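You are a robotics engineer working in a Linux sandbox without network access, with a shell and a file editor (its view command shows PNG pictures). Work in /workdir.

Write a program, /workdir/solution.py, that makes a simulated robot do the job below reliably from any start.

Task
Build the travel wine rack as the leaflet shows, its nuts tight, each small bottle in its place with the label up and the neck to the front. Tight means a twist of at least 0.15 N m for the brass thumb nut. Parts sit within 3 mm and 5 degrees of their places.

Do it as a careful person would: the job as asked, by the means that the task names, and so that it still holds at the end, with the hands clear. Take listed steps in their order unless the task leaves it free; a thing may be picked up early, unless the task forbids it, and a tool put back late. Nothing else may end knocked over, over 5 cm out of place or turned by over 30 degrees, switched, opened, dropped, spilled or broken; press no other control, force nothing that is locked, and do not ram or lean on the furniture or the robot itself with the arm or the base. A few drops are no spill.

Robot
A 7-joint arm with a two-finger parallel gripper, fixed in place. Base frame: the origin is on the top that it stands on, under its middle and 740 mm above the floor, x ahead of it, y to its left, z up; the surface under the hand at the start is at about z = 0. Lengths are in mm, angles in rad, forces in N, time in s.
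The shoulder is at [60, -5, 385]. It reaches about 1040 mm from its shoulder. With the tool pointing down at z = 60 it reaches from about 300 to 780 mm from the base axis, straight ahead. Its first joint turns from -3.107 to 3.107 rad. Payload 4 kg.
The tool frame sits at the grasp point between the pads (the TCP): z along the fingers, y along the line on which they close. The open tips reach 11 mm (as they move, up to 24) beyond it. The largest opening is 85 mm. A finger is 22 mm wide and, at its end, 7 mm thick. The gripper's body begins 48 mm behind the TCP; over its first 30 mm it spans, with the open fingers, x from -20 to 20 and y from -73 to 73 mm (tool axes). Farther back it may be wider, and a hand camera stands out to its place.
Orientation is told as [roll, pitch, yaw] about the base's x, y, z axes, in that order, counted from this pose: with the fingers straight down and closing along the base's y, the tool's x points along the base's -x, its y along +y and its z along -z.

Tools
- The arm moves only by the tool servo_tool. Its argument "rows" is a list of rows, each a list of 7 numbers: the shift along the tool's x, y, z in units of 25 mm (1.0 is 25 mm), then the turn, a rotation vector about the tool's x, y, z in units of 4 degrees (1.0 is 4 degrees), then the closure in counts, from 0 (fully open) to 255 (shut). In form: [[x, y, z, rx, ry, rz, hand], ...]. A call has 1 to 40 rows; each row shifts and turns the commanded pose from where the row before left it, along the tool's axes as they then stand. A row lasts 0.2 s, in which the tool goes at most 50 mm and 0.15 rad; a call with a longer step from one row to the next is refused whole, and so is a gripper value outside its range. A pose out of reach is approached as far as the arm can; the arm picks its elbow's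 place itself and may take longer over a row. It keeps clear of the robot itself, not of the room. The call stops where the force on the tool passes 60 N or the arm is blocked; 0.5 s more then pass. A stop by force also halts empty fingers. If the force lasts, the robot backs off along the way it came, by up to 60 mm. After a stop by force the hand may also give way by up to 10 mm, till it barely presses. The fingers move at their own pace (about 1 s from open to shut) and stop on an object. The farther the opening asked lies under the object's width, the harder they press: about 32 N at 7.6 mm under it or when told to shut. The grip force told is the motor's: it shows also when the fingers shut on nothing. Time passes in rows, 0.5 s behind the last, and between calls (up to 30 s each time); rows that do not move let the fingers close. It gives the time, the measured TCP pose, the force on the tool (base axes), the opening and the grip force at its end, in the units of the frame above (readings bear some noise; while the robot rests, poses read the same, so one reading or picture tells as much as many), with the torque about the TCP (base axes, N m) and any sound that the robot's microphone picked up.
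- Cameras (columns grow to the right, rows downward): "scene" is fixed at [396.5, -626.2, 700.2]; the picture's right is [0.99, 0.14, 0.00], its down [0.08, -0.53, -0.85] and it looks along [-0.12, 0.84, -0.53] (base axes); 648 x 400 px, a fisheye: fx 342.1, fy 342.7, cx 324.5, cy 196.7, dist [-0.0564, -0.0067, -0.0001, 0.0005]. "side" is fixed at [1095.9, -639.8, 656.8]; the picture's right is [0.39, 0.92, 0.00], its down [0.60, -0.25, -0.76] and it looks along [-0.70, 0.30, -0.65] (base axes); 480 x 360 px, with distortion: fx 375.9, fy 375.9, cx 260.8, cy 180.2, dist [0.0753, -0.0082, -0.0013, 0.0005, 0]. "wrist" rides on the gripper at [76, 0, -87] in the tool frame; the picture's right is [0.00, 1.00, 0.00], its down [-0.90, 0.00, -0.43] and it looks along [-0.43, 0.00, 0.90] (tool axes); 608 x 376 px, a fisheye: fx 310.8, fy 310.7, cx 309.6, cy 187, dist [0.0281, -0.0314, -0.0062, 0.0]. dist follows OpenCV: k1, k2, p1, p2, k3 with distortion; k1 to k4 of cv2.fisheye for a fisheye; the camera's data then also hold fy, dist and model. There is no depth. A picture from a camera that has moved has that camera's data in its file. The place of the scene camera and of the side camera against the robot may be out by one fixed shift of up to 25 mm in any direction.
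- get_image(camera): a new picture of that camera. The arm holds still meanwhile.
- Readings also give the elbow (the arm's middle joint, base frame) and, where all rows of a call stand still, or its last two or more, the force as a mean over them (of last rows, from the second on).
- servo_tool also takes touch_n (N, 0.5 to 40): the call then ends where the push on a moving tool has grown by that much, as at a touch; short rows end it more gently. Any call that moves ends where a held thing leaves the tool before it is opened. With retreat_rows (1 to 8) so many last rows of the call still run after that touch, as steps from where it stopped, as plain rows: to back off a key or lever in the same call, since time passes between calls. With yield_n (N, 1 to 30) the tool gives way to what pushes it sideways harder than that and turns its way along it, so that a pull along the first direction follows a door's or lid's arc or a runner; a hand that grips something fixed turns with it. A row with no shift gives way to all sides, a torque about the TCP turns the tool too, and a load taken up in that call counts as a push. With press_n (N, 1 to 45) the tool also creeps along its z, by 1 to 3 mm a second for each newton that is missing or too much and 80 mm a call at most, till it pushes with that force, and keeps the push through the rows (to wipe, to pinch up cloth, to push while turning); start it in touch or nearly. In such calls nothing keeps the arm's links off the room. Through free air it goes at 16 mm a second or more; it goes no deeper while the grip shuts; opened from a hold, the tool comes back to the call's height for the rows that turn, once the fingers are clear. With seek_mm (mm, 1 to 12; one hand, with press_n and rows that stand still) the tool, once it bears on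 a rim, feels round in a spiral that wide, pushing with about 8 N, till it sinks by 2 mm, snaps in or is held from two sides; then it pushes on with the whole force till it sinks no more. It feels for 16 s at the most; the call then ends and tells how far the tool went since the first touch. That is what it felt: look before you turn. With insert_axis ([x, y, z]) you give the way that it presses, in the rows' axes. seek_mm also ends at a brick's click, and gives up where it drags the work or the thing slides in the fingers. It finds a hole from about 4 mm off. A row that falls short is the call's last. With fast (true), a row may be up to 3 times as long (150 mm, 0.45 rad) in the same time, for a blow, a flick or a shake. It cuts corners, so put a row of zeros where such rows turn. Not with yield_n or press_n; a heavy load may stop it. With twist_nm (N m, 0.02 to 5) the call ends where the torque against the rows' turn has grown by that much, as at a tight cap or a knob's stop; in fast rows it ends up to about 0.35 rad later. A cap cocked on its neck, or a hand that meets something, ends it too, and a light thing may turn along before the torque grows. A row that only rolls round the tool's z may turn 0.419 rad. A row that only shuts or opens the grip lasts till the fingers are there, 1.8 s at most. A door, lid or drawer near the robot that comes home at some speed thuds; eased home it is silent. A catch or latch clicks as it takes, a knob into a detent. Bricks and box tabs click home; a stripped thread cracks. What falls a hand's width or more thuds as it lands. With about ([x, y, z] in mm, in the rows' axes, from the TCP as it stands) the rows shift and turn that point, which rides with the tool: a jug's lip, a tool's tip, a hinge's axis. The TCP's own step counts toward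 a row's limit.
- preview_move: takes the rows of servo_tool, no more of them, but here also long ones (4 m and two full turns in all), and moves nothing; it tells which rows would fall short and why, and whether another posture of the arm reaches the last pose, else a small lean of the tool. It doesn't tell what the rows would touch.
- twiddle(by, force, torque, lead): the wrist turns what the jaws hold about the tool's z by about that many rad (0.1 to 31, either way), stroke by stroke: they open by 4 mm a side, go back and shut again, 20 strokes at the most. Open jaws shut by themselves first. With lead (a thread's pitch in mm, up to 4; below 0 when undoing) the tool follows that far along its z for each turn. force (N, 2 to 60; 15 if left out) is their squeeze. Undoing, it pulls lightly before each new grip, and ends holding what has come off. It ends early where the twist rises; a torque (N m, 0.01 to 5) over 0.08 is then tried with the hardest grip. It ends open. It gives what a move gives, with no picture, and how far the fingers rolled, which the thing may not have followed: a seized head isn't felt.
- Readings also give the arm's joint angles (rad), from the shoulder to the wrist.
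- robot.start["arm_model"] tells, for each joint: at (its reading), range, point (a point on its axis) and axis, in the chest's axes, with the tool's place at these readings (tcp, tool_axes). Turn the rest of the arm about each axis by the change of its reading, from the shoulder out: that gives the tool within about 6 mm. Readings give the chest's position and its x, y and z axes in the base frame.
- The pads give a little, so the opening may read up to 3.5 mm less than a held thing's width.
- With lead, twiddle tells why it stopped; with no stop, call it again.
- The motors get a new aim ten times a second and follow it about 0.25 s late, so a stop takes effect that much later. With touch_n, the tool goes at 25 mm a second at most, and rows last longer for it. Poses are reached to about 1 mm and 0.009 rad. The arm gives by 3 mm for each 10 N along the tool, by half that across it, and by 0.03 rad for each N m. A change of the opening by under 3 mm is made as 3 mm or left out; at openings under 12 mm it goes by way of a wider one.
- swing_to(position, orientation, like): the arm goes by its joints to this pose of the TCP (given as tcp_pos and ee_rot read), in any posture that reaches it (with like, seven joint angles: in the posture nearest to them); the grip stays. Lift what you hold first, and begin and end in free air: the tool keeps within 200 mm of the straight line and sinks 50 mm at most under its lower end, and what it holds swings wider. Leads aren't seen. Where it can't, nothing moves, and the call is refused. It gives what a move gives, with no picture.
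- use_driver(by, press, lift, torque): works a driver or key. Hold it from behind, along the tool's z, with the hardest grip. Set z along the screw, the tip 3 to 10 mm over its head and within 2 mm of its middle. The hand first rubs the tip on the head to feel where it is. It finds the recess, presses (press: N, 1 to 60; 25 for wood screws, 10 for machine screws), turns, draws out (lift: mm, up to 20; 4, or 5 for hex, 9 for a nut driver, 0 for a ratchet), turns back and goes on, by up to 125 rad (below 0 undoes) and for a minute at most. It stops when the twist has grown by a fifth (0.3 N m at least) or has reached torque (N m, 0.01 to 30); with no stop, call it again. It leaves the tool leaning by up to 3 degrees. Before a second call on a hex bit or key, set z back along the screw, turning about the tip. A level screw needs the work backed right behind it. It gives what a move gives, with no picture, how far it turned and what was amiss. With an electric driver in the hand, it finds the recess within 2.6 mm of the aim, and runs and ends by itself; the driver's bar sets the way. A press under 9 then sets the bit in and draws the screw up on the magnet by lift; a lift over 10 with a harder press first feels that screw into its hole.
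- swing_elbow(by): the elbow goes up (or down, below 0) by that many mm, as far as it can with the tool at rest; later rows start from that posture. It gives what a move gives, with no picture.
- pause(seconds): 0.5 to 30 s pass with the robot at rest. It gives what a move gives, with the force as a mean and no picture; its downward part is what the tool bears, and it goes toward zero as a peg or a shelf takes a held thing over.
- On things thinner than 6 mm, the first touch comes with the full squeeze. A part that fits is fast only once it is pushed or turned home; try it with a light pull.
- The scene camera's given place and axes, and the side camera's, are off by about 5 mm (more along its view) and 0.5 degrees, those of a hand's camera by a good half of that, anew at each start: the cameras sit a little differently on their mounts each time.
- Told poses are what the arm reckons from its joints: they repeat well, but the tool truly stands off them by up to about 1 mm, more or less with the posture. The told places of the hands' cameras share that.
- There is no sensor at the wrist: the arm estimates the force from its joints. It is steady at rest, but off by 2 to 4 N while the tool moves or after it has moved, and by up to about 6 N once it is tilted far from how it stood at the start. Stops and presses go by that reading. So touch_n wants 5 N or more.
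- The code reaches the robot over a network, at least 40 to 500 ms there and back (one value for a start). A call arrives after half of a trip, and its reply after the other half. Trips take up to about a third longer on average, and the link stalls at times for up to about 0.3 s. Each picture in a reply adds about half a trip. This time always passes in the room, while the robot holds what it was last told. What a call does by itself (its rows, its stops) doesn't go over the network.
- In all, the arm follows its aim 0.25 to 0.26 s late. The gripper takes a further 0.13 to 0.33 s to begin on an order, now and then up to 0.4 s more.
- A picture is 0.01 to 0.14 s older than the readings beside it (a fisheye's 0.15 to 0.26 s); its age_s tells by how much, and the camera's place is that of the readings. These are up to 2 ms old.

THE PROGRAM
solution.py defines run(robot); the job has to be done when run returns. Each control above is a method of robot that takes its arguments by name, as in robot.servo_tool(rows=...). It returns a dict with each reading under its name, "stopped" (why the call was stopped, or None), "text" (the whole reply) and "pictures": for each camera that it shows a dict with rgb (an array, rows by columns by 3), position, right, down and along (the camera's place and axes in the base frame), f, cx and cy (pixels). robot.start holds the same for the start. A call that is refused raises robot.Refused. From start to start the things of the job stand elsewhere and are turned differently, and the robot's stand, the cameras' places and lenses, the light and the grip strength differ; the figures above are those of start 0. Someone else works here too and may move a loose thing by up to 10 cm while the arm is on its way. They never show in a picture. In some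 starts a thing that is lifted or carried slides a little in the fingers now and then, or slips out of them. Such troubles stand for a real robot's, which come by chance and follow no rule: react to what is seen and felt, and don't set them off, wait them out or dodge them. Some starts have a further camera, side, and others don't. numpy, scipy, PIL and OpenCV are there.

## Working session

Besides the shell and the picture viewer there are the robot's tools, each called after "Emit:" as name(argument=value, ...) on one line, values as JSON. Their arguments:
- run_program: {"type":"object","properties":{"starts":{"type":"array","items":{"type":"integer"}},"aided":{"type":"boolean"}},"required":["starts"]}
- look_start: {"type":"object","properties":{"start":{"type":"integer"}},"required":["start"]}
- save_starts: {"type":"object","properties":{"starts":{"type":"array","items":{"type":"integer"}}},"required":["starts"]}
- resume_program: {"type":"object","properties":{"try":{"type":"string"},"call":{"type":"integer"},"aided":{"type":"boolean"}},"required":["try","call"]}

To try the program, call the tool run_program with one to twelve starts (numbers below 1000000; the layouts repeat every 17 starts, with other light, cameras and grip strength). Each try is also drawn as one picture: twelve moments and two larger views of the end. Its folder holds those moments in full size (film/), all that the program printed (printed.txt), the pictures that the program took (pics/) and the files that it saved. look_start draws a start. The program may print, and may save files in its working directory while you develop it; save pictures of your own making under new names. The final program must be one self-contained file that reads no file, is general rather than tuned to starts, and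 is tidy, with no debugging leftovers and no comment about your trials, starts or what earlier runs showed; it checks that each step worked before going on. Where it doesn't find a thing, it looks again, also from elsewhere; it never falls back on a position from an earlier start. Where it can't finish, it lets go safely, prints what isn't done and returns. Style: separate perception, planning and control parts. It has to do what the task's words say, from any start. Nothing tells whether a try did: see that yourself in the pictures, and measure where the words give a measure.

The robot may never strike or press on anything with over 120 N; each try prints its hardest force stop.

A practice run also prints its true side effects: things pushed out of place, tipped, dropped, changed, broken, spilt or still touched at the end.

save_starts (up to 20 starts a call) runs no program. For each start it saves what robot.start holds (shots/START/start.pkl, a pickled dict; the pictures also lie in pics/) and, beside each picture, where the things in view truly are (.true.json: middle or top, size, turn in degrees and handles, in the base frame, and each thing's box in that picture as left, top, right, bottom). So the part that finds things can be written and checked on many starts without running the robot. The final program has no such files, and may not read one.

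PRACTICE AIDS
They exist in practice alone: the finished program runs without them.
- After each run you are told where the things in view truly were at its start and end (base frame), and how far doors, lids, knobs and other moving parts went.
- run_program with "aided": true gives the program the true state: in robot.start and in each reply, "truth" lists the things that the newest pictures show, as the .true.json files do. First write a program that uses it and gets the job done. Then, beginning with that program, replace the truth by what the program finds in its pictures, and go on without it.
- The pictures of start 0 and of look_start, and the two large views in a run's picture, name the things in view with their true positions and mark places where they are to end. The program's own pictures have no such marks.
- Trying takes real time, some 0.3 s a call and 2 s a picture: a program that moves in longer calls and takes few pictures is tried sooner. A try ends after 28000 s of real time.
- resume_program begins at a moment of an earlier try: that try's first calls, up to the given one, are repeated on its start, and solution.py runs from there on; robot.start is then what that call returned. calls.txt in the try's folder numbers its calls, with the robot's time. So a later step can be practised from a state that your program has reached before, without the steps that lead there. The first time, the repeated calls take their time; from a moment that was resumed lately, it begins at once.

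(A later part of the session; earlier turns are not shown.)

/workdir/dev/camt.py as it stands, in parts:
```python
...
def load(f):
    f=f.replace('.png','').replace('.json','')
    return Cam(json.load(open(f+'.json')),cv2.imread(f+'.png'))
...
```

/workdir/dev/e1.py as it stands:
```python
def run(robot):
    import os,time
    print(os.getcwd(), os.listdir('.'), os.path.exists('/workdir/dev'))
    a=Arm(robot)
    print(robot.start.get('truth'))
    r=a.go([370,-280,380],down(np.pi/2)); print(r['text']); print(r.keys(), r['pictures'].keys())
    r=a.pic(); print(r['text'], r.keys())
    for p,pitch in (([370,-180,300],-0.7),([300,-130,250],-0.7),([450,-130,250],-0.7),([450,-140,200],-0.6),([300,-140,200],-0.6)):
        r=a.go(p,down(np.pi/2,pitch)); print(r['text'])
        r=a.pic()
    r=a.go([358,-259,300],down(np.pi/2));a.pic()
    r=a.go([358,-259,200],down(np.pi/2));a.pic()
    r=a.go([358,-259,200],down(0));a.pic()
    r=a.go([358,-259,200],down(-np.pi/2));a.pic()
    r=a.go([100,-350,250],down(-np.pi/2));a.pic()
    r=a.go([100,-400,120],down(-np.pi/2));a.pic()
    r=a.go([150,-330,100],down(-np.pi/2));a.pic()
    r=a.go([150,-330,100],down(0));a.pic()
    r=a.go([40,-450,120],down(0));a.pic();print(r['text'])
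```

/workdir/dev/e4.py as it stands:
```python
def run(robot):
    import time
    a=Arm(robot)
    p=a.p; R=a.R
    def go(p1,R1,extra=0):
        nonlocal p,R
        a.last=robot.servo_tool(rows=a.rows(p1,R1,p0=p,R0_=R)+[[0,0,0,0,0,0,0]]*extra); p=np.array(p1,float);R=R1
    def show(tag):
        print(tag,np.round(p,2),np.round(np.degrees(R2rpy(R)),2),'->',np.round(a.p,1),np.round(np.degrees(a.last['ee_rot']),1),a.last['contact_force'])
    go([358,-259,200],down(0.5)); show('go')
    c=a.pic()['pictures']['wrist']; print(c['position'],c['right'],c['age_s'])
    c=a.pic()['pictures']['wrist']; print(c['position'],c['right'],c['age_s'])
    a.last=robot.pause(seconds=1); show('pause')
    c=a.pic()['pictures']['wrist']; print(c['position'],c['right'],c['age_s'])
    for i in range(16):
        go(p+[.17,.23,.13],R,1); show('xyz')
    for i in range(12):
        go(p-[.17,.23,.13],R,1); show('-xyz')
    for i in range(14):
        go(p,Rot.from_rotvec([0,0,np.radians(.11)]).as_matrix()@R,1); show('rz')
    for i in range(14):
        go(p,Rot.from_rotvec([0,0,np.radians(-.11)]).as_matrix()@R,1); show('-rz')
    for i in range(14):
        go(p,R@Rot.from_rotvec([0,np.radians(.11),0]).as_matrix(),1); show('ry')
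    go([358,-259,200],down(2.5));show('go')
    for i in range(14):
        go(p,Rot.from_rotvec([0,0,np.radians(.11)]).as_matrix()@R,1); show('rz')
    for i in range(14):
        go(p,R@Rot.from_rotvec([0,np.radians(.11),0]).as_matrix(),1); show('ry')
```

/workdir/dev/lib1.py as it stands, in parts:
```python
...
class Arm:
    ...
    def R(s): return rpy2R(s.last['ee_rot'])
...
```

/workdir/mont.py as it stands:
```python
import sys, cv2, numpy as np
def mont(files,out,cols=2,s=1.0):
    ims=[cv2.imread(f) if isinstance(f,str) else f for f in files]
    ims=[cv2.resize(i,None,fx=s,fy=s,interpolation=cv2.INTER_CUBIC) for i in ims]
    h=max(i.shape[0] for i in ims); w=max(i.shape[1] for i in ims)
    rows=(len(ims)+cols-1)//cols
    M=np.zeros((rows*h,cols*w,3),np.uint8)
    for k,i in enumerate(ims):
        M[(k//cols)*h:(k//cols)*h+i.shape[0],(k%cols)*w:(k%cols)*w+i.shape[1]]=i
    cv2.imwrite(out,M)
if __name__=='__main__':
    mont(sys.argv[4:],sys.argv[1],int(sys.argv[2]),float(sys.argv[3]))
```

View /workdir/v/a.png

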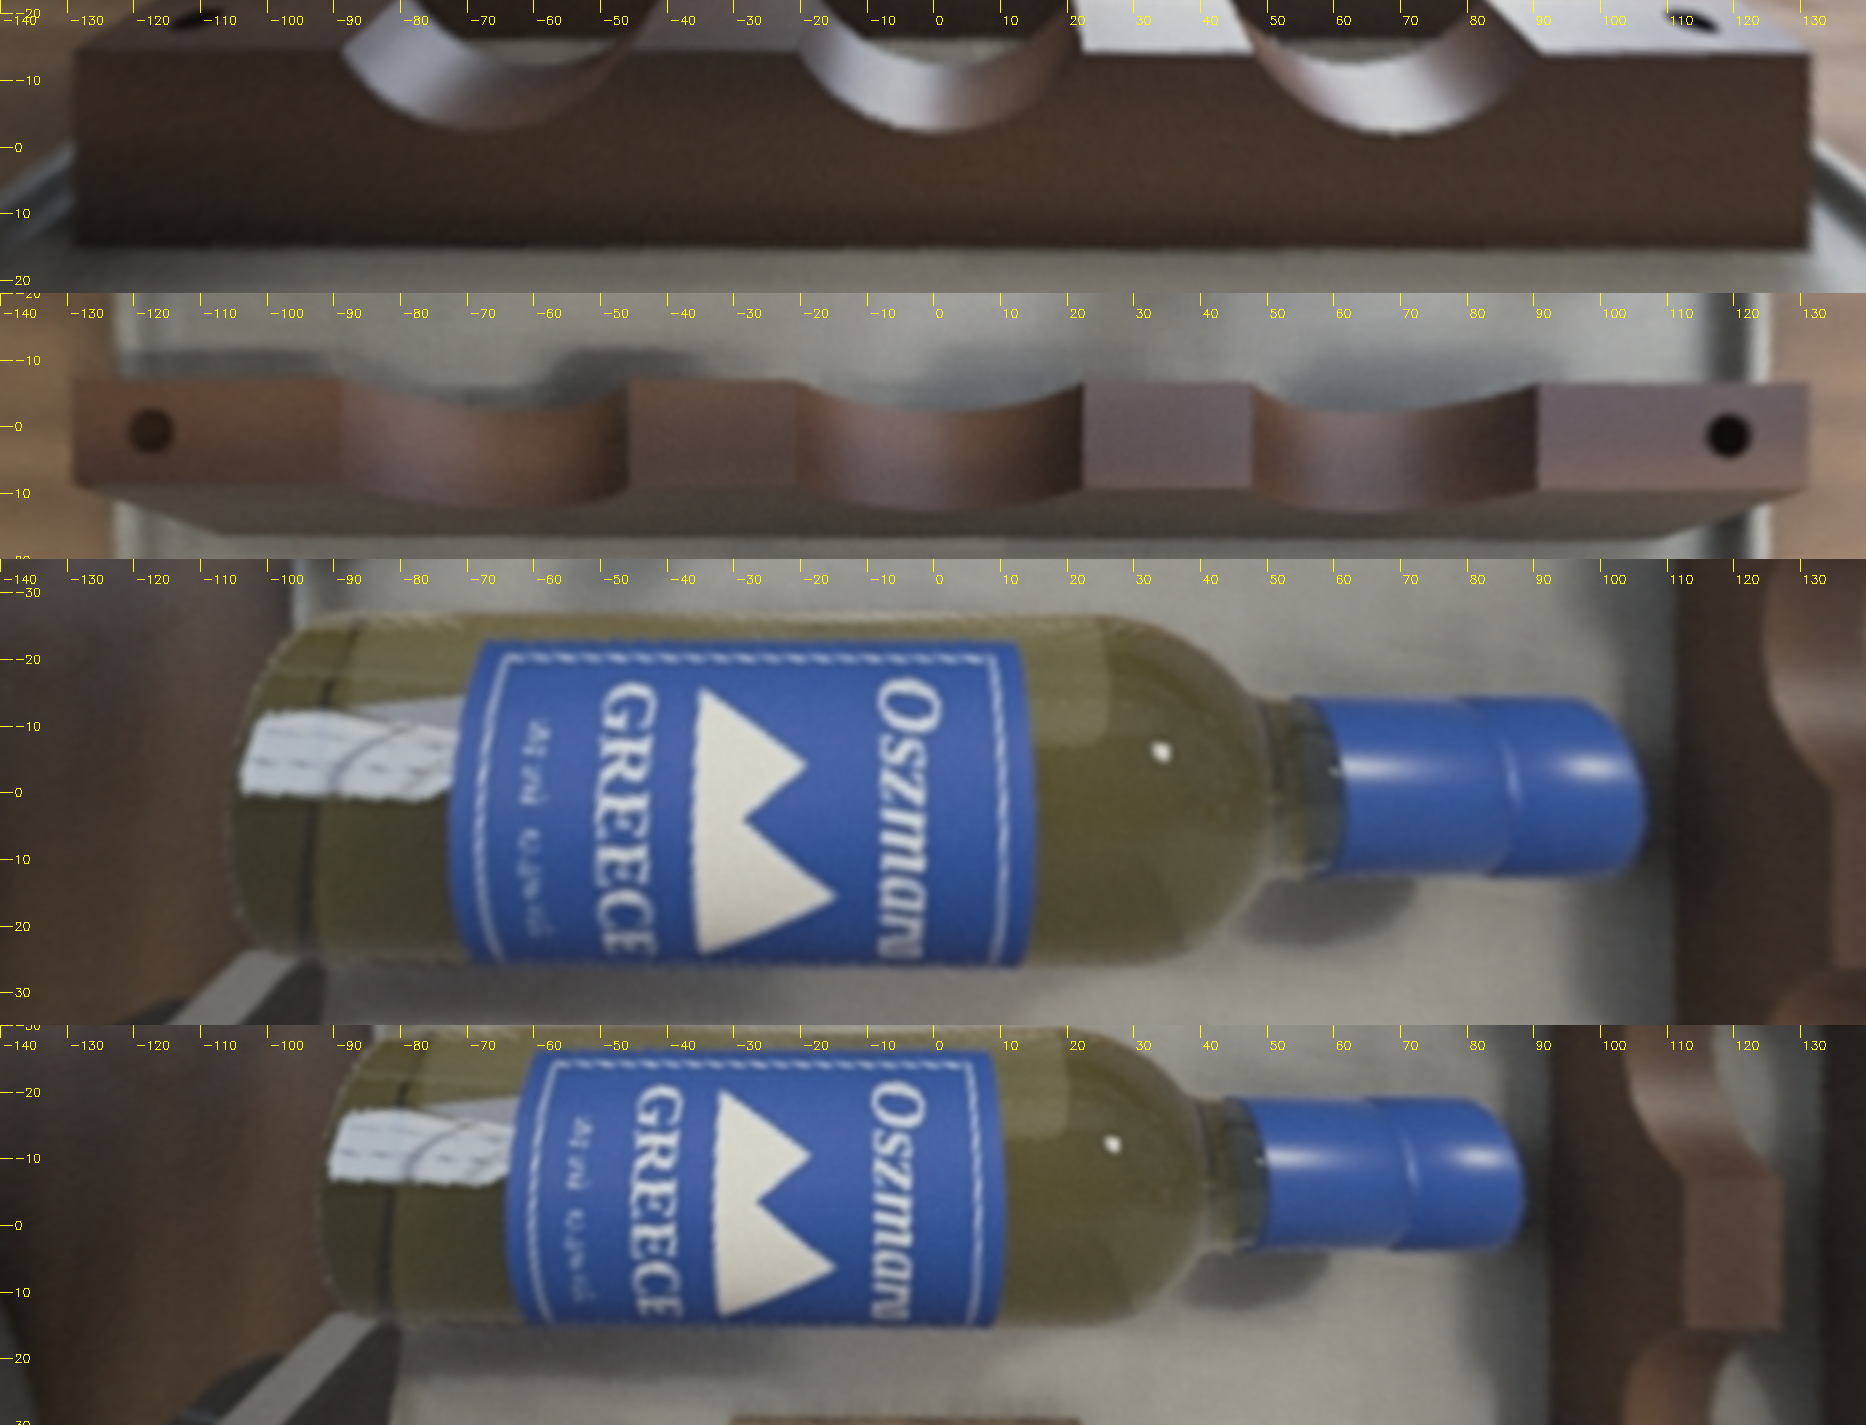

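```bash
cd /workdir; mkdir -p src; cat > src/a_head.py <<'E'
"""Builds the travel wine rack: rails, bottles, spacers, rails, nuts, bottles.

The file has five parts: what is known of the parts and the hand, perception,
planning, control, and the job itself.  Lengths are in mm, angles in rad.
"""
import cv2
import numpy as np
from scipy import ndimage
from scipy.optimize import least_squares
from scipy.spatial.transform import Rotation

# =============================================================================
# Knowledge: the kit, the leaflet and the hand
# =============================================================================
# The rack's frame: origin on the table under the slab's middle, x to the right
# and y to the back as seen from the front, which bears the brass strip.
SLAB = np.array([270.0, 150.0, 12.0])
ROD_X, ROD_Y, ROD_R, ROD_TOP = 118.0, 40.0, 3.0, 136.0
STRIP_HALF = 65.0

# A rail's frame: origin under its middle, x along it.
RAIL = np.array([260.0, 16.0, 30.0])
HOLE_R = 3.3
CRADLE_PITCH, CRADLE_R, CRADLE_DEPTH = 68.0, 25.0, 12.0

# Spacers and nuts have their origin under their middle.
SPACER_R, SPACER_H, BORE_R = 7.5, 52.0, 3.5
NUT_R, NUT_H, NUT_WALL = 10.6, 22.0, 12.0
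THREAD_PITCH = 1.0

# A bottle's frame: origin in its middle, x to the neck, z through the label.
BOTTLE_R, BOTTLE_HALF, CAP_R = 24.3, 95.0, 12.6
LABEL_X, LABEL_ARC = (-65.0, 10.0), 1.25
SHOULDER_X, CAP_X = 24.0, 55.0

TRAY_Z = 5.0

TOOL_DOWN = np.diag([-1.0, 1.0, -1.0])
UP = np.array([0.0, 0.0, 1.0])


class Trouble(Exception):
    """A step that could not be done."""


def turn(vector):
    return Rotation.from_rotvec(vector).as_matrix()


def wrap(angle, period=2 * np.pi):
    return (angle + period / 2) % period - period / 2


class Pose:
    """A rigid placement.  Called on points, it carries them to the outer frame."""

    def __init__(self, p=(0, 0, 0), R=np.eye(3)):
        self.p, self.R = np.array(p, float), np.array(R, float)

    @staticmethod
    def flat(x, y, z, yaw=0.0):
        return Pose([x, y, z], turn([0, 0, yaw]))

    def __call__(self, points):
        return np.asarray(points, float) @ self.R.T + self.p

    def __matmul__(self, other):
        return Pose(self(other.p), self.R @ other.R)

    @property
    def inverse(self):
        return Pose(-self.R.T @ self.p, self.R.T)

    @property
    def yaw(self):
        return np.arctan2(self.R[1, 0], self.R[0, 0])

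    def shifted(self, by):
        return Pose(self.p + by, self.R)

    def nudged(self, step):
        """This pose, shifted and turned along its own axes."""
        return self @ Pose(step[:3], turn(step[3:6]))

    def step_to(self, other):
        rel = self.inverse @ other
        return np.concatenate([rel.p, Rotation.from_matrix(rel.R).as_rotvec()])


def box(xs, ys, zs):
    return np.array([[x, y, z] for x in xs for y in ys for z in zs], float)


def tip_reach(opening):
    """How far the fingertips reach beyond the TCP at this opening."""
    return np.sqrt(57.3 ** 2 - (opening / 2 - 5.6) ** 2) - 32.9


def finger_hulls(opening):
    """The fingers and their knuckles as convex point sets in the tool frame."""
    half, tip = opening / 2, tip_reach(opening)
    hulls = []
    for side in (-1, 1):
        hulls.append(np.vstack([box((-11, 11), (side * half, side * (half + 8)), (tip, tip - 38)),
                                box((-9, 9), (side * (half + 15),), (tip - 8, tip - 38))]))
        hulls.append(np.vstack([box((-11, 11), (side * half, side * (half + 15)), (tip - 33,)),
                                box((-20, 20), (side * (half + 1), side * (half + 32)), (tip - 43,)),
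                                box((-20, 20), (side * 5, side * 66), (-80,))]))
    return hulls

E
cat > src/b_cam.py <<'E'

# =============================================================================
# Perception: pictures
# =============================================================================
class View:
    """One picture of the wrist camera, with the tool's pose when it was taken."""

    def __init__(self, picture, tool, opening, mount):
        self.rgb = np.ascontiguousarray(picture["rgb"][..., :3])
        u, _, vt = np.linalg.svd(np.array([picture[k] for k in ("right", "down", "along")], float).T)
        self.told = Pose(picture["position"], u @ vt)
        self.focal = np.array([picture["f"], picture.get("fy", picture["f"])], float)
        self.centre = np.array([picture["cx"], picture["cy"]], float)
        self.dist = np.array(picture.get("dist", [0, 0, 0, 0]), float)
        self.tool, self.opening = tool, opening
        self.remount(mount)
        r, g, b = np.moveaxis(self.rgb.astype(np.float32), 2, 0)
        self.channels = np.dstack([(r + 2 * g + b) / 4, r - g, (r + g) / 2 - b])
        self.free = self._lens_mask() & ~self.covered([tool(h) for h in finger_hulls(opening)], 4)

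    def remount(self, mount):
        """Applies the measured error of the camera's mount."""
        self.camera = self.told.nudged(mount)

    def _stretch(self, angle):
        return 1 + sum(k * angle ** (2 * i + 2) for i, k in enumerate(self.dist))

    def project(self, points):
        q = (np.asarray(points, float) - self.camera.p) @ self.camera.R
        radius = np.maximum(np.hypot(q[..., 0], q[..., 1]), 1e-9)
        angle = np.minimum(np.arctan2(radius, q[..., 2]), 1.3)
        return self.centre + self.focal * q[..., :2] * (angle * self._stretch(angle) / radius)[..., None]

    def rays(self, pixels):
        q = (np.asarray(pixels, float) - self.centre) / self.focal
        radius = np.maximum(np.hypot(q[..., 0], q[..., 1]), 1e-9)
        angle = radius
        for _ in range(8):
            angle = radius / self._stretch(angle)
        local = np.concatenate([q * (np.sin(angle) / radius)[..., None], np.cos(angle)[..., None]], -1)
        return local @ self.camera.R.T

    def on_level(self, pixels, z):
        rays = self.rays(pixels)
        return self.camera.p + rays * ((z - self.camera.p[2]) / rays[..., 2])[..., None]

    def _lens_mask(self):
        rows, cols = np.indices(self.rgb.shape[:2])
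        mask = np.hypot(cols - self.centre[0], rows - self.centre[1]) < 0.98 * self.focal[0]
        mask[:3] = mask[-3:] = False
        mask[:, :3] = mask[:, -3:] = False
        return mask

    def covered(self, hulls, margin=2):
        """The pixels behind which these convex point sets stand."""
        mask = np.zeros(self.rgb.shape[:2], np.uint8)
        for hull in hulls:
            pixels = self.project(hull).astype(np.float32)
            cv2.fillConvexPoly(mask, np.round(cv2.convexHull(pixels)).astype(np.int32), 1)
        return cv2.dilate(mask, np.ones((2 * margin + 1,) * 2, np.uint8)) > 0

    def sample(self, image, pixels):
        flat = pixels.reshape(-1, pixels.shape[-2], 2).astype(np.float32)
        values = cv2.remap(image, flat[..., 0], flat[..., 1], cv2.INTER_LINEAR, borderMode=cv2.BORDER_REPLICATE)
        return values.reshape(pixels.shape[:-1] + image.shape[2:])

    @staticmethod
    def inside(mask, pixels):
        col, row = np.moveaxis(np.round(pixels).astype(int), -1, 0)
        within = (col >= 0) & (col < mask.shape[1]) & (row >= 0) & (row < mask.shape[0])
        return within & mask[np.clip(row, 0, mask.shape[0] - 1), np.clip(col, 0, mask.shape[1] - 1)]

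E
cat > src/c_shapes.py <<'E'

# =============================================================================
# Perception: the outlines that the parts show to an eye, in their own frames
# =============================================================================
class Edge:
    """A curve of a part.  `out` points away from the part, where it is a border."""

    def __init__(self, points, out=None, weight=1.0, tag=""):
        self.points, self.weight, self.tag = np.asarray(points, float), weight, tag
        self.out = np.zeros_like(self.points) + (0 if out is None else out)


def line(a, b, spacing=2.0):
    count = max(3, int(np.linalg.norm(np.subtract(b, a)) / spacing))
    return np.linspace(a, b, count)


def spokes(first, last, count):
    angles = np.linspace(first, last, count)
    return np.column_stack([np.cos(angles), np.sin(angles), np.zeros(count)])


def grazing(eye, radius):
    """The bearing of an eye from the z axis, and half the arc it sees of a cylinder."""
    return np.arctan2(eye[1], eye[0]), np.arccos(min(1.0, radius / max(np.hypot(eye[0], eye[1]), 1e-6)))


def flanks(eye, radius, low, high, spacing=1.5, **how):
    """The two side lines of a cylinder round the z axis."""
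    bearing, half = grazing(eye, radius)
    if half < 0.5:
        return []
    return [Edge(line(low * UP, high * UP, spacing) + radius * out, out, **how)
            for out in spokes(bearing - half, bearing + half, 2)]


def rim(radius, z, first=0.0, last=2 * np.pi, border=1.0, spacing=1.2, **how):
    out = spokes(first, last, max(5, int(radius * (last - first) / spacing)))
    return Edge(radius * out + z * UP, border * out, **how)


def near_rim(eye, radius, z, share=0.85, **how):
    bearing, half = grazing(eye, radius)
    return [rim(radius, z, bearing - share * half, bearing + share * half, **how)] if half > 0.5 else []


def placed(edges, pose):
    return [Edge(pose(e.points), e.out @ pose.R.T, e.weight, e.tag) for e in edges]


def slab_edges(eye):
    x, y, z = SLAB * [0.5, 0.5, 1]
    edges = []
    for s in (-1, 1):
        edges.append(Edge(line([4 - x, s * y, z], [x - 4, s * y, z], 3), [0, s, 0], tag="slab"))
        edges.append(Edge(line([s * x, 4 - y, z], [s * x, y - 4, z], 3), [s, 0, 0], tag="slab"))
    return edges


def rod_edges(eye, x, y, bare_from):
    foot = Pose([x, y, 0])
    eye = foot.inverse(eye)
    edges = flanks(eye, ROD_R, bare_from + 3, ROD_TOP - 1.5, 2.5, tag="rod")
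    bearing, _ = grazing(eye, ROD_R)
    edges.append(rim(ROD_R - 0.3, ROD_TOP - 0.3, bearing + 1.8, bearing + 2 * np.pi - 1.8, tag="tip"))
    return placed(edges, foot)


def rail_top(x):
    """The height of a rail's top along it."""
    across = np.abs(x - CRADLE_PITCH * np.clip(np.round(x / CRADLE_PITCH), -1, 1))
    hollow = np.sqrt(np.maximum(CRADLE_R ** 2 - across ** 2, 0)) - CRADLE_R + CRADLE_DEPTH
    return RAIL[2] - np.maximum(hollow, 0)


def rail_edges(eye):
    x, y, z = RAIL * [0.5, 0.5, 1]
    xs = np.linspace(2 - x, x - 2, 130)
    lip = np.sqrt(CRADLE_R ** 2 - (CRADLE_R - CRADLE_DEPTH) ** 2)
    edges = []
    for s in (-1, 1):
        wall_seen = s * eye[1] > y + 0.05 * eye[2]
        top = np.column_stack([xs, np.full(len(xs), s * y), rail_top(xs)])
        if wall_seen:
            edges.append(Edge(top, weight=0.5, tag="ridge"))
            edges.append(Edge(line([2 - x, s * y, 0], [x - 2, s * y, 0]), [0, s, 0], 0.5, "foot"))
        else:
            edges.append(Edge(top, [0, s, 0], tag="top"))
        if s * eye[0] < x:
            edges.append(Edge(line([s * x, 1.5 - y, z], [s * x, y - 1.5, z], 1.5), [s, 0, 0], tag="end"))
        edges += placed([rim(HOLE_R, z, border=0, weight=1.5, tag="hole")], Pose([s * ROD_X, 0, 0]))
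        for middle in (-CRADLE_PITCH, 0, CRADLE_PITCH):
            at = middle + s * lip
            edges.append(Edge(line([at, 1.5 - y, z], [at, y - 1.5, z], 1.5), tag="lip"))
    return edges


def spacer_edges(eye):
    edges = flanks(eye, SPACER_R, 1.5, SPACER_H - 1.5, tag="flank")
    edges += near_rim(eye, SPACER_R, 0.2, weight=0.7, tag="foot")
    bearing, half = grazing(eye, SPACER_R)
    edges.append(rim(SPACER_R, SPACER_H - 0.2, bearing + half, bearing + 2 * np.pi - half, tag="top"))
    edges.append(rim(BORE_R, SPACER_H - 0.3, border=0, weight=0.4, tag="bore"))
    return edges


def nut_edges(eye):
    edges = flanks(eye, NUT_R, 1.5, NUT_WALL - 1, 1.2, tag="flank")
    edges += near_rim(eye, NUT_R, 0.3, tag="foot")
    radii = np.array([NUT_R, NUT_R, NUT_H - NUT_WALL])
    sight = (eye - NUT_WALL * UP) / radii
    distance = np.linalg.norm(sight)
    side = np.cross(sight, UP + 1e-6)
    side /= np.linalg.norm(side)
    over = np.cross(side, sight / distance)
    arc = spokes(-0.05, np.pi + 0.05, 28)
    out = arc[:, :1] * side + arc[:, 1:2] * over
    dome = sight / distance ** 2 + out * np.sqrt(1 - distance ** -2)
    return edges + [Edge(dome * radii + NUT_WALL * UP, out, tag="dome")]


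def bottle_edges(eye):
    """Worked out with the bottle stood on its foot, its label towards x."""
    lying = Pose(R=[[0, 0, 1], [0, -1, 0], [1, 0, 0]])
    eye = lying.inverse(eye)
    bearing, half = grazing(eye, BOTTLE_R)
    edges = flanks(eye, BOTTLE_R, 4 - BOTTLE_HALF, SHOULDER_X, 3, weight=0.5, tag="body")
    edges += flanks(eye, CAP_R, CAP_X + 2, BOTTLE_HALF - 2, 2, tag="cap")
    edges += near_rim(eye, CAP_R, CAP_X, 0.7, border=0, tag="collar")
    edges += near_rim(eye, CAP_R, BOTTLE_HALF, 0.7, border=0, tag="crown")
    edges += near_rim(eye, BOTTLE_R - 0.5, -BOTTLE_HALF, 0.7, border=0, weight=0.4, spacing=2, tag="heel")
    first, last = max(0.08 - LABEL_ARC, bearing - 0.85 * half), min(LABEL_ARC - 0.08, bearing + 0.85 * half)
    if last > first + 0.2:
        edges += [rim(BOTTLE_R, at, first, last, 0, 1.5, tag="label%d" % i) for i, at in enumerate(LABEL_X)]
    for side in (-LABEL_ARC, LABEL_ARC):
        if abs(wrap(side - bearing)) < 0.8 * half:
            seam = line((LABEL_X[0] + 2) * UP, (LABEL_X[1] - 2) * UP, 3)
            edges.append(Edge(seam + BOTTLE_R * spokes(side, side, 1), tag="seam"))
    return placed(edges, lying)

E
cat > src/d_fit.py <<'E'

# =============================================================================
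# Perception: fitting an outline to pictures
# =============================================================================
PROFILE_STEP = 0.5


class Probes:
    """Edge strength across a part's predicted outline in one picture."""

    def __init__(self, view, free, edges, pose, reach):
        self.offsets = np.arange(-reach, reach + 0.01, PROFILE_STEP)
        across = np.arange(-reach - 0.5, reach + 0.51, PROFILE_STEP)
        parts = []
        for edge in edges:
            world = pose(edge.points)
            pixels = view.project(world)
            along = np.gradient(pixels, axis=0)
            length = np.maximum(np.linalg.norm(along, axis=1), 1e-6)
            normal = along[:, ::-1] * [1, -1] / length[:, None]
            seen = view.inside(free, pixels) & view.inside(free, pixels + 2 * normal) \
                & view.inside(free, pixels - 2 * normal)
            if seen.sum() < 3:
                continue
            profile = view.sample(view.channels, pixels[:, None] + across[:, None] * normal[:, None])
            slope = ndimage.uniform_filter1d(profile[:, 2:] - profile[:, :-2], 3, axis=0, mode="nearest")
            outward = np.sign(((view.project(world + 0.1 * edge.out @ pose.R.T) - pixels) * normal).sum(1))
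            weight = edge.weight * np.minimum(length / 2, 1)
            columns = (edge.points, pixels, normal, outward, weight, np.linalg.norm(slope, axis=2),
                       np.full(len(pixels), edge.tag))
            parts.append([column[seen] for column in columns])
        self.count = sum(len(part[0]) for part in parts)
        if not self.count:
            return
        (self.points, self.pixels, self.normal, self.outward, self.weight, self.strength,
         self.tags) = (np.concatenate(column) for column in zip(*parts))
        sizes = np.array([1e-2] * 3 + [1e-4] * 3)
        self.slopes = np.column_stack([
            ((view.project(pose.nudged(step)(self.points)) - self.pixels) * self.normal).sum(1) / size
            for step, size in zip(np.diag(sizes), sizes)] + [self.outward])

    def support(self, steps):
        """How well the picture bears out the outline after each of these steps."""
        index = np.round((steps @ self.slopes[:, :6].T - self.offsets[0]) / PROFILE_STEP).astype(int)
        level = self.strength / (self.strength + 8.0)
        level = np.pad(level - level.mean(1, keepdims=True), ((0, 0), (1, 1)))
        return level[np.arange(self.count), np.clip(index + 1, 0, level.shape[1] - 1)] @ self.weight

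    def peaks(self, spread):
        """The offset and the strength of the likeliest edge on each probe."""
        s = self.strength
        is_peak = (s[:, 1:-1] >= s[:, :-2]) & (s[:, 1:-1] > s[:, 2:])
        merit = is_peak * s[:, 1:-1] * np.exp(-0.5 * (self.offsets[1:-1] / spread) ** 2)
        best, rows = merit.argmax(1) + 1, np.arange(self.count)
        a, b, c = s[rows, best - 1], s[rows, best], s[rows, best + 1]
        fine = np.clip(0.5 * (a - c) / np.minimum(a - 2 * b + c, -1e-6), -0.5, 0.5)
        return self.offsets[best] + PROFILE_STEP * fine, b * (merit.max(1) > 0)


class Fit:
    """A pose, the share of the outline that was found there, and the pose's doubt."""

    def __init__(self, pose, quality=0.0, doubt=np.full(6, np.inf), shares=None):
        self.pose, self.quality, self.doubt, self.shares = pose, quality, doubt, shares or {}


def fit_outline(shape, views, pose, slack, search=None, hidden=None):
    """Fits a part's pose to the edges in some pictures.

    shape(eye) gives its outline, `slack` how far each of its six coordinates is
    trusted, `search` how far to try each of them first, and hidden(view) what
    stands in front of it.
    """
    masks = [view.free & ~view.covered(hidden(view)) if hidden else view.free for view in views]

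    def probe(at, reach):
        found = [Probes(view, mask, shape(at.inverse(view.camera.p)), at, reach) for view, mask in zip(views, masks)]
        return [probes for probes in found if probes.count]

    if search is not None:
        pose = search_outline(probe, pose, np.asarray(search, float))
    prior, bloom = pose, 0.0
    firmness = 1 / np.append(np.maximum(slack, 1e-6), 0.5) ** 2
    for spread in (2.0, 1.5, 1.2, 1.0, 1.0):
        probes = probe(pose, 4.0)
        if not probes:
            return Fit(pose)
        offset, strength = np.concatenate([p.peaks(spread + 0.5) for p in probes], axis=1)
        slopes = np.concatenate([p.slopes for p in probes])
        weight = np.concatenate([p.weight for p in probes])
        home = np.append(pose.step_to(prior), 0)
        step = np.append(np.zeros(6), bloom)
        for _ in range(4):
            miss = offset - slopes @ step
            trust = weight * strength ** 2 / (strength ** 2 + 36) / (1 + (2 * miss / spread) ** 2) ** 2
            normal = (slopes.T * trust) @ slopes + np.diag(firmness)
            step = np.linalg.solve(normal, (slopes.T * trust) @ offset + firmness * home)
        pose, bloom = pose.nudged(step), step[6]
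    found = (np.abs(miss) < 0.9) & (strength > 3)
    tags = np.concatenate([p.tags for p in probes])
    shares = {tag: found[tags == tag].mean() for tag in set(tags)}
    return Fit(pose, found @ weight / max(weight.sum(), 15), np.sqrt(np.diag(np.linalg.inv(normal)))[:6], shares)


def search_outline(probe, pose, search):
    """The best of a grid of poses round a guess, coarsely and then finely."""
    for _ in range(2):
        probes = probe(pose, 1.0)
        if not probes:
            break
        rates = np.percentile(np.abs(np.concatenate([p.slopes[:, :6] for p in probes])), 90, axis=0)
        spans = search * rates
        grain = max(1.0, (np.prod(2 * spans[spans > 0.5] + 1) / 4000) ** (1 / max(1, (spans > 0.5).sum())))
        counts = np.round(spans / grain).astype(int)
        axes = [np.linspace(-s, s, 2 * n + 1) if n else [0.0] for s, n in zip(search, counts)]
        steps = np.stack(np.meshgrid(*axes), -1).reshape(-1, 6)
        support = 0
        for p in probe(pose, np.ceil(min(45, np.linalg.norm(spans) + 3))):
            p.strength = ndimage.maximum_filter1d(p.strength, 2 * int(grain - 0.01) + 1, axis=1)
            support = support + p.support(steps)
        pose = pose.nudged(steps[np.argmax(support)])
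        search = np.minimum(search, (grain + 1.5) / np.maximum(rates, 1e-6))
    return pose

E
cat > dev/dv.py <<'E'
import sys,glob,json,time; sys.path.insert(0,'/workdir'); sys.path.insert(0,'/workdir/dev')
from mont import mont
for f in sorted(glob.glob('/workdir/src/[a-z]_*.py')): exec(compile(open(f).read(),f,'exec'))
np.set_printoptions(precision=2,suppress=True,linewidth=170)
M0=np.array([-1.04,-2.27,-2.11,-5.19e-3,.73e-3,2.37e-3])
CAMT=Pose([76,0,-87.],np.array([[0,1,0],[-.9026,0,-.4305],[-.4305,0,.9026]]).T)
def LV(f,mount=M0,opening=85.3):
    d=json.load(open(f.replace('.png','.json'))); d['rgb']=cv2.imread(f)[...,::-1]
    u,_,vt=np.linalg.svd(np.array([d[k] for k in ('right','down','along')],float).T)
    return View(d,Pose(d['position'],u@vt)@CAMT.inverse,opening,mount)
def V(run,n,**k): return LV(glob.glob(f'/workdir/runs/{run:03d}_*/pics/{n:03d}_wrist.png')[0],**k)
def draw(view,items,s=2,crop=None,mask=False):
    im=cv2.resize(view.rgb[...,::-1],None,fx=s,fy=s,interpolation=cv2.INTER_CUBIC)
    if mask: im[cv2.resize((~view.free).astype(np.uint8),None,fx=s,fy=s,interpolation=0)>0,2]//=3
    allp=[]
    for shape,pose in items:
        for e in shape(pose.inverse(view.camera.p)):
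            P=(view.project(pose(e.points))+.5)*s-.5; allp.append(P)
            for u in P: cv2.circle(im,(int(round(u[0])),int(round(u[1]))),1 if s>2.5 else 0,(255,0,255),-1)
    if crop:
        c=np.concatenate(allp).mean(0); im=cv2.getRectSubPix(im,(crop,crop),(float(c[0]),float(c[1])))
    return im
def ps(p): return np.concatenate([p.p,np.degrees(Rotation.from_matrix(p.R).as_euler('xyz'))])
def bytag(shape,views,pose):
    """median edge offset in mm-ish per tag, outward positive"""
    o={}
    for v in views:
        p=Probes(v,v.free,shape(pose.inverse(v.camera.p)),pose,5.)
        if not p.count: continue
        off,s=p.peaks(2.5); sc=np.linalg.norm(pose(p.points)-v.camera.p,axis=1)/310
        for t,a,b,c,d,j in zip(p.tags,off,s,p.outward,sc,p.slopes):
            if b>4: o.setdefault(str(t),[]).append(a*c*d if c else a/j[0] if abs(j[0])>.3 else np.nan)
    return {k:(round(float(np.nanmedian(v)),2),len(v)) for k,v in o.items()}
E
cat > dev/t1.py <<'E'
exec(open('dev/dv.py').read())
def base(eye): return slab_edges(eye)+[e for x in(-118,118) for y in (-40,40) for e in rod_edges(eye,x,y,12)]
P=Pose.flat(358,-259,0,np.radians(-151))
ns=(2,5,7,10,12,15,17,21,24,26,29,34,36,38,41)
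vs=[V(8,n) for n in ns]
t=time.time();f=fit_outline(base,vs,P,[3,3,3,.01,.01,.02]); print(ps(f.pose),f.quality,f.doubt,time.time()-t); print(bytag(base,vs,f.pose))
for n,v in zip(ns,vs):
    g=fit_outline(base,[v],P,[3,3,3,0,0,.02],[4,4,0,0,0,.02]); h=fit_outline(slab_edges,[v],g.pose,[3,3,0,0,0,.02]); print(n,ps(g.pose),round(g.quality,2),g.doubt*[1,1,1,57,57,57],ps(h.pose)[[0,1,5]])
g=fit_outline(slab_edges,vs,f.pose,[3,3,3,.01,.01,.02]); print('slab',ps(g.pose))
for x in(-118,118):
  for y in (-40,40):
    h=fit_outline(lambda e:rod_edges(e,x,y,12),vs,f.pose,[3,3,3,0,0,0]); print(x,y,f.pose.step_to(h.pose)[:3],h.quality)
vt=[V(8,n) for n in (46,48,51,53,56,58,62,67,72,77,82,86,91,95,100,104,108,113)]
ims=[draw(vs[2],[(base,f.pose)],1.5,mask=True),draw(vs[7],[(base,f.pose)],1.5,mask=True)]
items=[]
for nm,sh,P in (('rail',rail_edges,Pose.flat(41,-424,5,.017)),('rail',rail_edges,Pose.flat(41,-478,5,.017)),('sp',spacer_edges,Pose.flat(151,-266,5)),('sp',spacer_edges,Pose.flat(151,-216,5)),('nut',nut_edges,Pose.flat(152,-316,5)),('nut',nut_edges,Pose.flat(153,-366,5)),('bot',bottle_edges,Pose.flat(85,-288,29.5,-1.553)),('bot',bottle_edges,Pose.flat(11,-285,29.5,1.588))):
    sl=[3,3,3,0,0,0] if nm in('sp','nut') else [3,3,3,.05 if nm=='bot' else 0,.01,.03]
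    f=fit_outline(sh,vt,P,sl); print(nm,ps(f.pose),round(f.quality,2),bytag(sh,vt,f.pose)); items.append((sh,f.pose))
ims+=[draw(vt[0],items,1.5),draw(vt[13],items,1.5)]
mont(ims,'v/a.png',2)
E
python3 dev/t1.py
```

```text
[ 359.87 -260.12    3.06    0.07    0.1  -151.07] 0.8737236597203861 [0.03 0.03 0.11 0.   0.   0.  ] 0.3570847511291504
{'slab': (-0.05, 2992), 'rod': (-0.34, 3972), 'tip': (-1.37, 222)}
2 [ 359.85 -260.1     3.29    0.      0.   -151.08] 0.87 [0.14 0.08 0.46 0.   0.   0.04] [ 359.91 -260.09 -151.07]
5 [ 360.08 -260.14    2.93    0.      0.   -151.07] 0.86 [0.13 0.08 0.45 0.   0.   0.04] [ 360.08 -260.15 -151.06]
7 [ 360.23 -260.16    3.45    0.      0.   -151.03] 0.88 [0.13 0.09 0.43 0.   0.   0.05] [ 360.24 -260.15 -151.04]
10 [ 360.1  -260.13    3.22   -0.      0.   -151.03] 0.88 [0.13 0.09 0.43 0.   0.   0.05] [ 360.11 -260.14 -151.05]
12 [ 359.96 -260.22    3.36   -0.      0.   -151.05] 0.91 [0.13 0.08 0.47 0.   0.   0.04] [ 359.95 -260.22 -151.06]
15 [ 359.95 -259.96    3.12    0.      0.   -151.07] 0.91 [0.13 0.08 0.45 0.   0.   0.04] [ 359.98 -259.96 -151.08]
17 [ 359.76 -259.83    3.62   -0.      0.   -151.09] 0.92 [0.13 0.08 0.4  0.   0.   0.04] [ 359.75 -259.82 -151.06]
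21 [ 359.73 -259.94    2.67   -0.      0.   -151.02] 0.86 [0.13 0.2  0.42 0.   0.   0.09] [ 359.82 -259.73 -150.92]
24 [ 359.83 -260.31    3.18    0.      0.   -151.19] 0.85 [0.09 0.28 0.56 0.   0.   0.11] [ 360.   -259.87 -150.99]
26 [ 359.47 -259.83    3.74    0.      0.   -151.1 ] 0.83 [0.13 0.12 0.76 0.   0.   0.06] [ 359.69 -259.47 -150.97]
29 [ 359.85 -260.04    2.89   -0.      0.   -151.06] 0.9 [0.21 0.21 0.42 0.   0.   0.1 ] [ 359.97 -259.85 -150.96]
34 [ 359.74 -260.1     3.32    0.     -0.   -151.05] 0.82 [0.13 0.18 0.42 0.   0.   0.09] [ 359.62 -260.04 -151.13]
36 [ 360.03 -260.54    2.94    0.      0.   -150.96] 0.86 [0.08 0.26 0.56 0.   0.   0.1 ] [ 360.   -260.39 -151.06]
38 [ 359.68 -260.5     2.74    0.      0.   -151.07] 0.93 [0.12 0.1  0.73 0.   0.   0.06] [ 359.66 -260.5  -151.08]
41 [ 359.75 -260.47    3.26    0.     -0.   -150.91] 0.82 [0.21 0.27 0.44 0.   0.   0.13] [ 359.55 -260.39 -151.02]
slab [ 359.9  -260.09    2.07   -0.03    0.06 -151.08]
-118 -40 [-0.03  0.   -2.79] 0.8494260041778992
-118 40 [ 0.    0.02 -3.05] 0.8779548558634795
118 -40 [ 0.07 -0.03 -2.94] 0.8761547139526326
118 40 [ 0.4   0.08 -3.33] 0.9034471255028013
rail [  42.43 -425.12    5.21   -0.      0.01    0.75] 0.88 {'top': (0.02, 2163), 'lip': (-0.04, 463), 'ridge': (-0.27, 1076), 'foot': (-0.04, 1151), 'end': (0.14, 104), 'hole': (0.06, 323)}
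rail [  43.21 -479.21    5.34   -0.      0.09    0.8 ] 0.87 {'top': (0.05, 1711), 'lip': (0.02, 477), 'ridge': (-0.07, 1542), 'foot': (-0.09, 1464), 'end': (-0.01, 94), 'hole': (0.01, 281)}
sp [ 152.22 -266.27    4.81   -0.     -0.     -0.  ] 0.9 {'flank': (-0.3, 841), 'foot': (-0.12, 188), 'top': (-0.12, 310), 'bore': (0.16, 246)}
sp [ 151.38 -216.33    4.6    -0.     -0.      0.  ] 0.87 {'flank': (-0.36, 820), 'foot': (-0.18, 212), 'top': (-0.13, 236), 'bore': (0.34, 198)}
nut [ 153.01 -316.48    4.16   -0.      0.      0.  ] 0.86 {'flank': (-0.11, 201), 'foot': (-0.34, 305), 'dome': (-0.21, 378)}
nut [ 153.62 -366.46    4.55    0.      0.     -0.  ] 0.92 {'flank': (-0.11, 209), 'foot': (-0.23, 321), 'dome': (-0.32, 409)}
bot [  86.29 -288.72   30.01    1.79   -0.27  -88.89] 0.72 {'body': (0.25, 1149), 'cap': (-0.07, 531), 'collar': (-0.43, 330), 'crown': (0.42, 351), 'heel': (2.03, 201), 'label0': (0.1, 390), 'label1': (-0.23, 509), 'seam': (nan, 300)}
bot [  12.68 -287.41   30.48   -4.73    0.67   91.05] 0.77 {'body': (0.33, 1002), 'cap': (0.03, 417), 'collar': (-0.34, 299), 'crown': (0.72, 152), 'heel': (0.82, 286), 'label0': (0.46, 313), 'label1': (-0.04, 409), 'seam': (nan, 328)}<string>:33: RuntimeWarning: All-NaN slice encountered
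```

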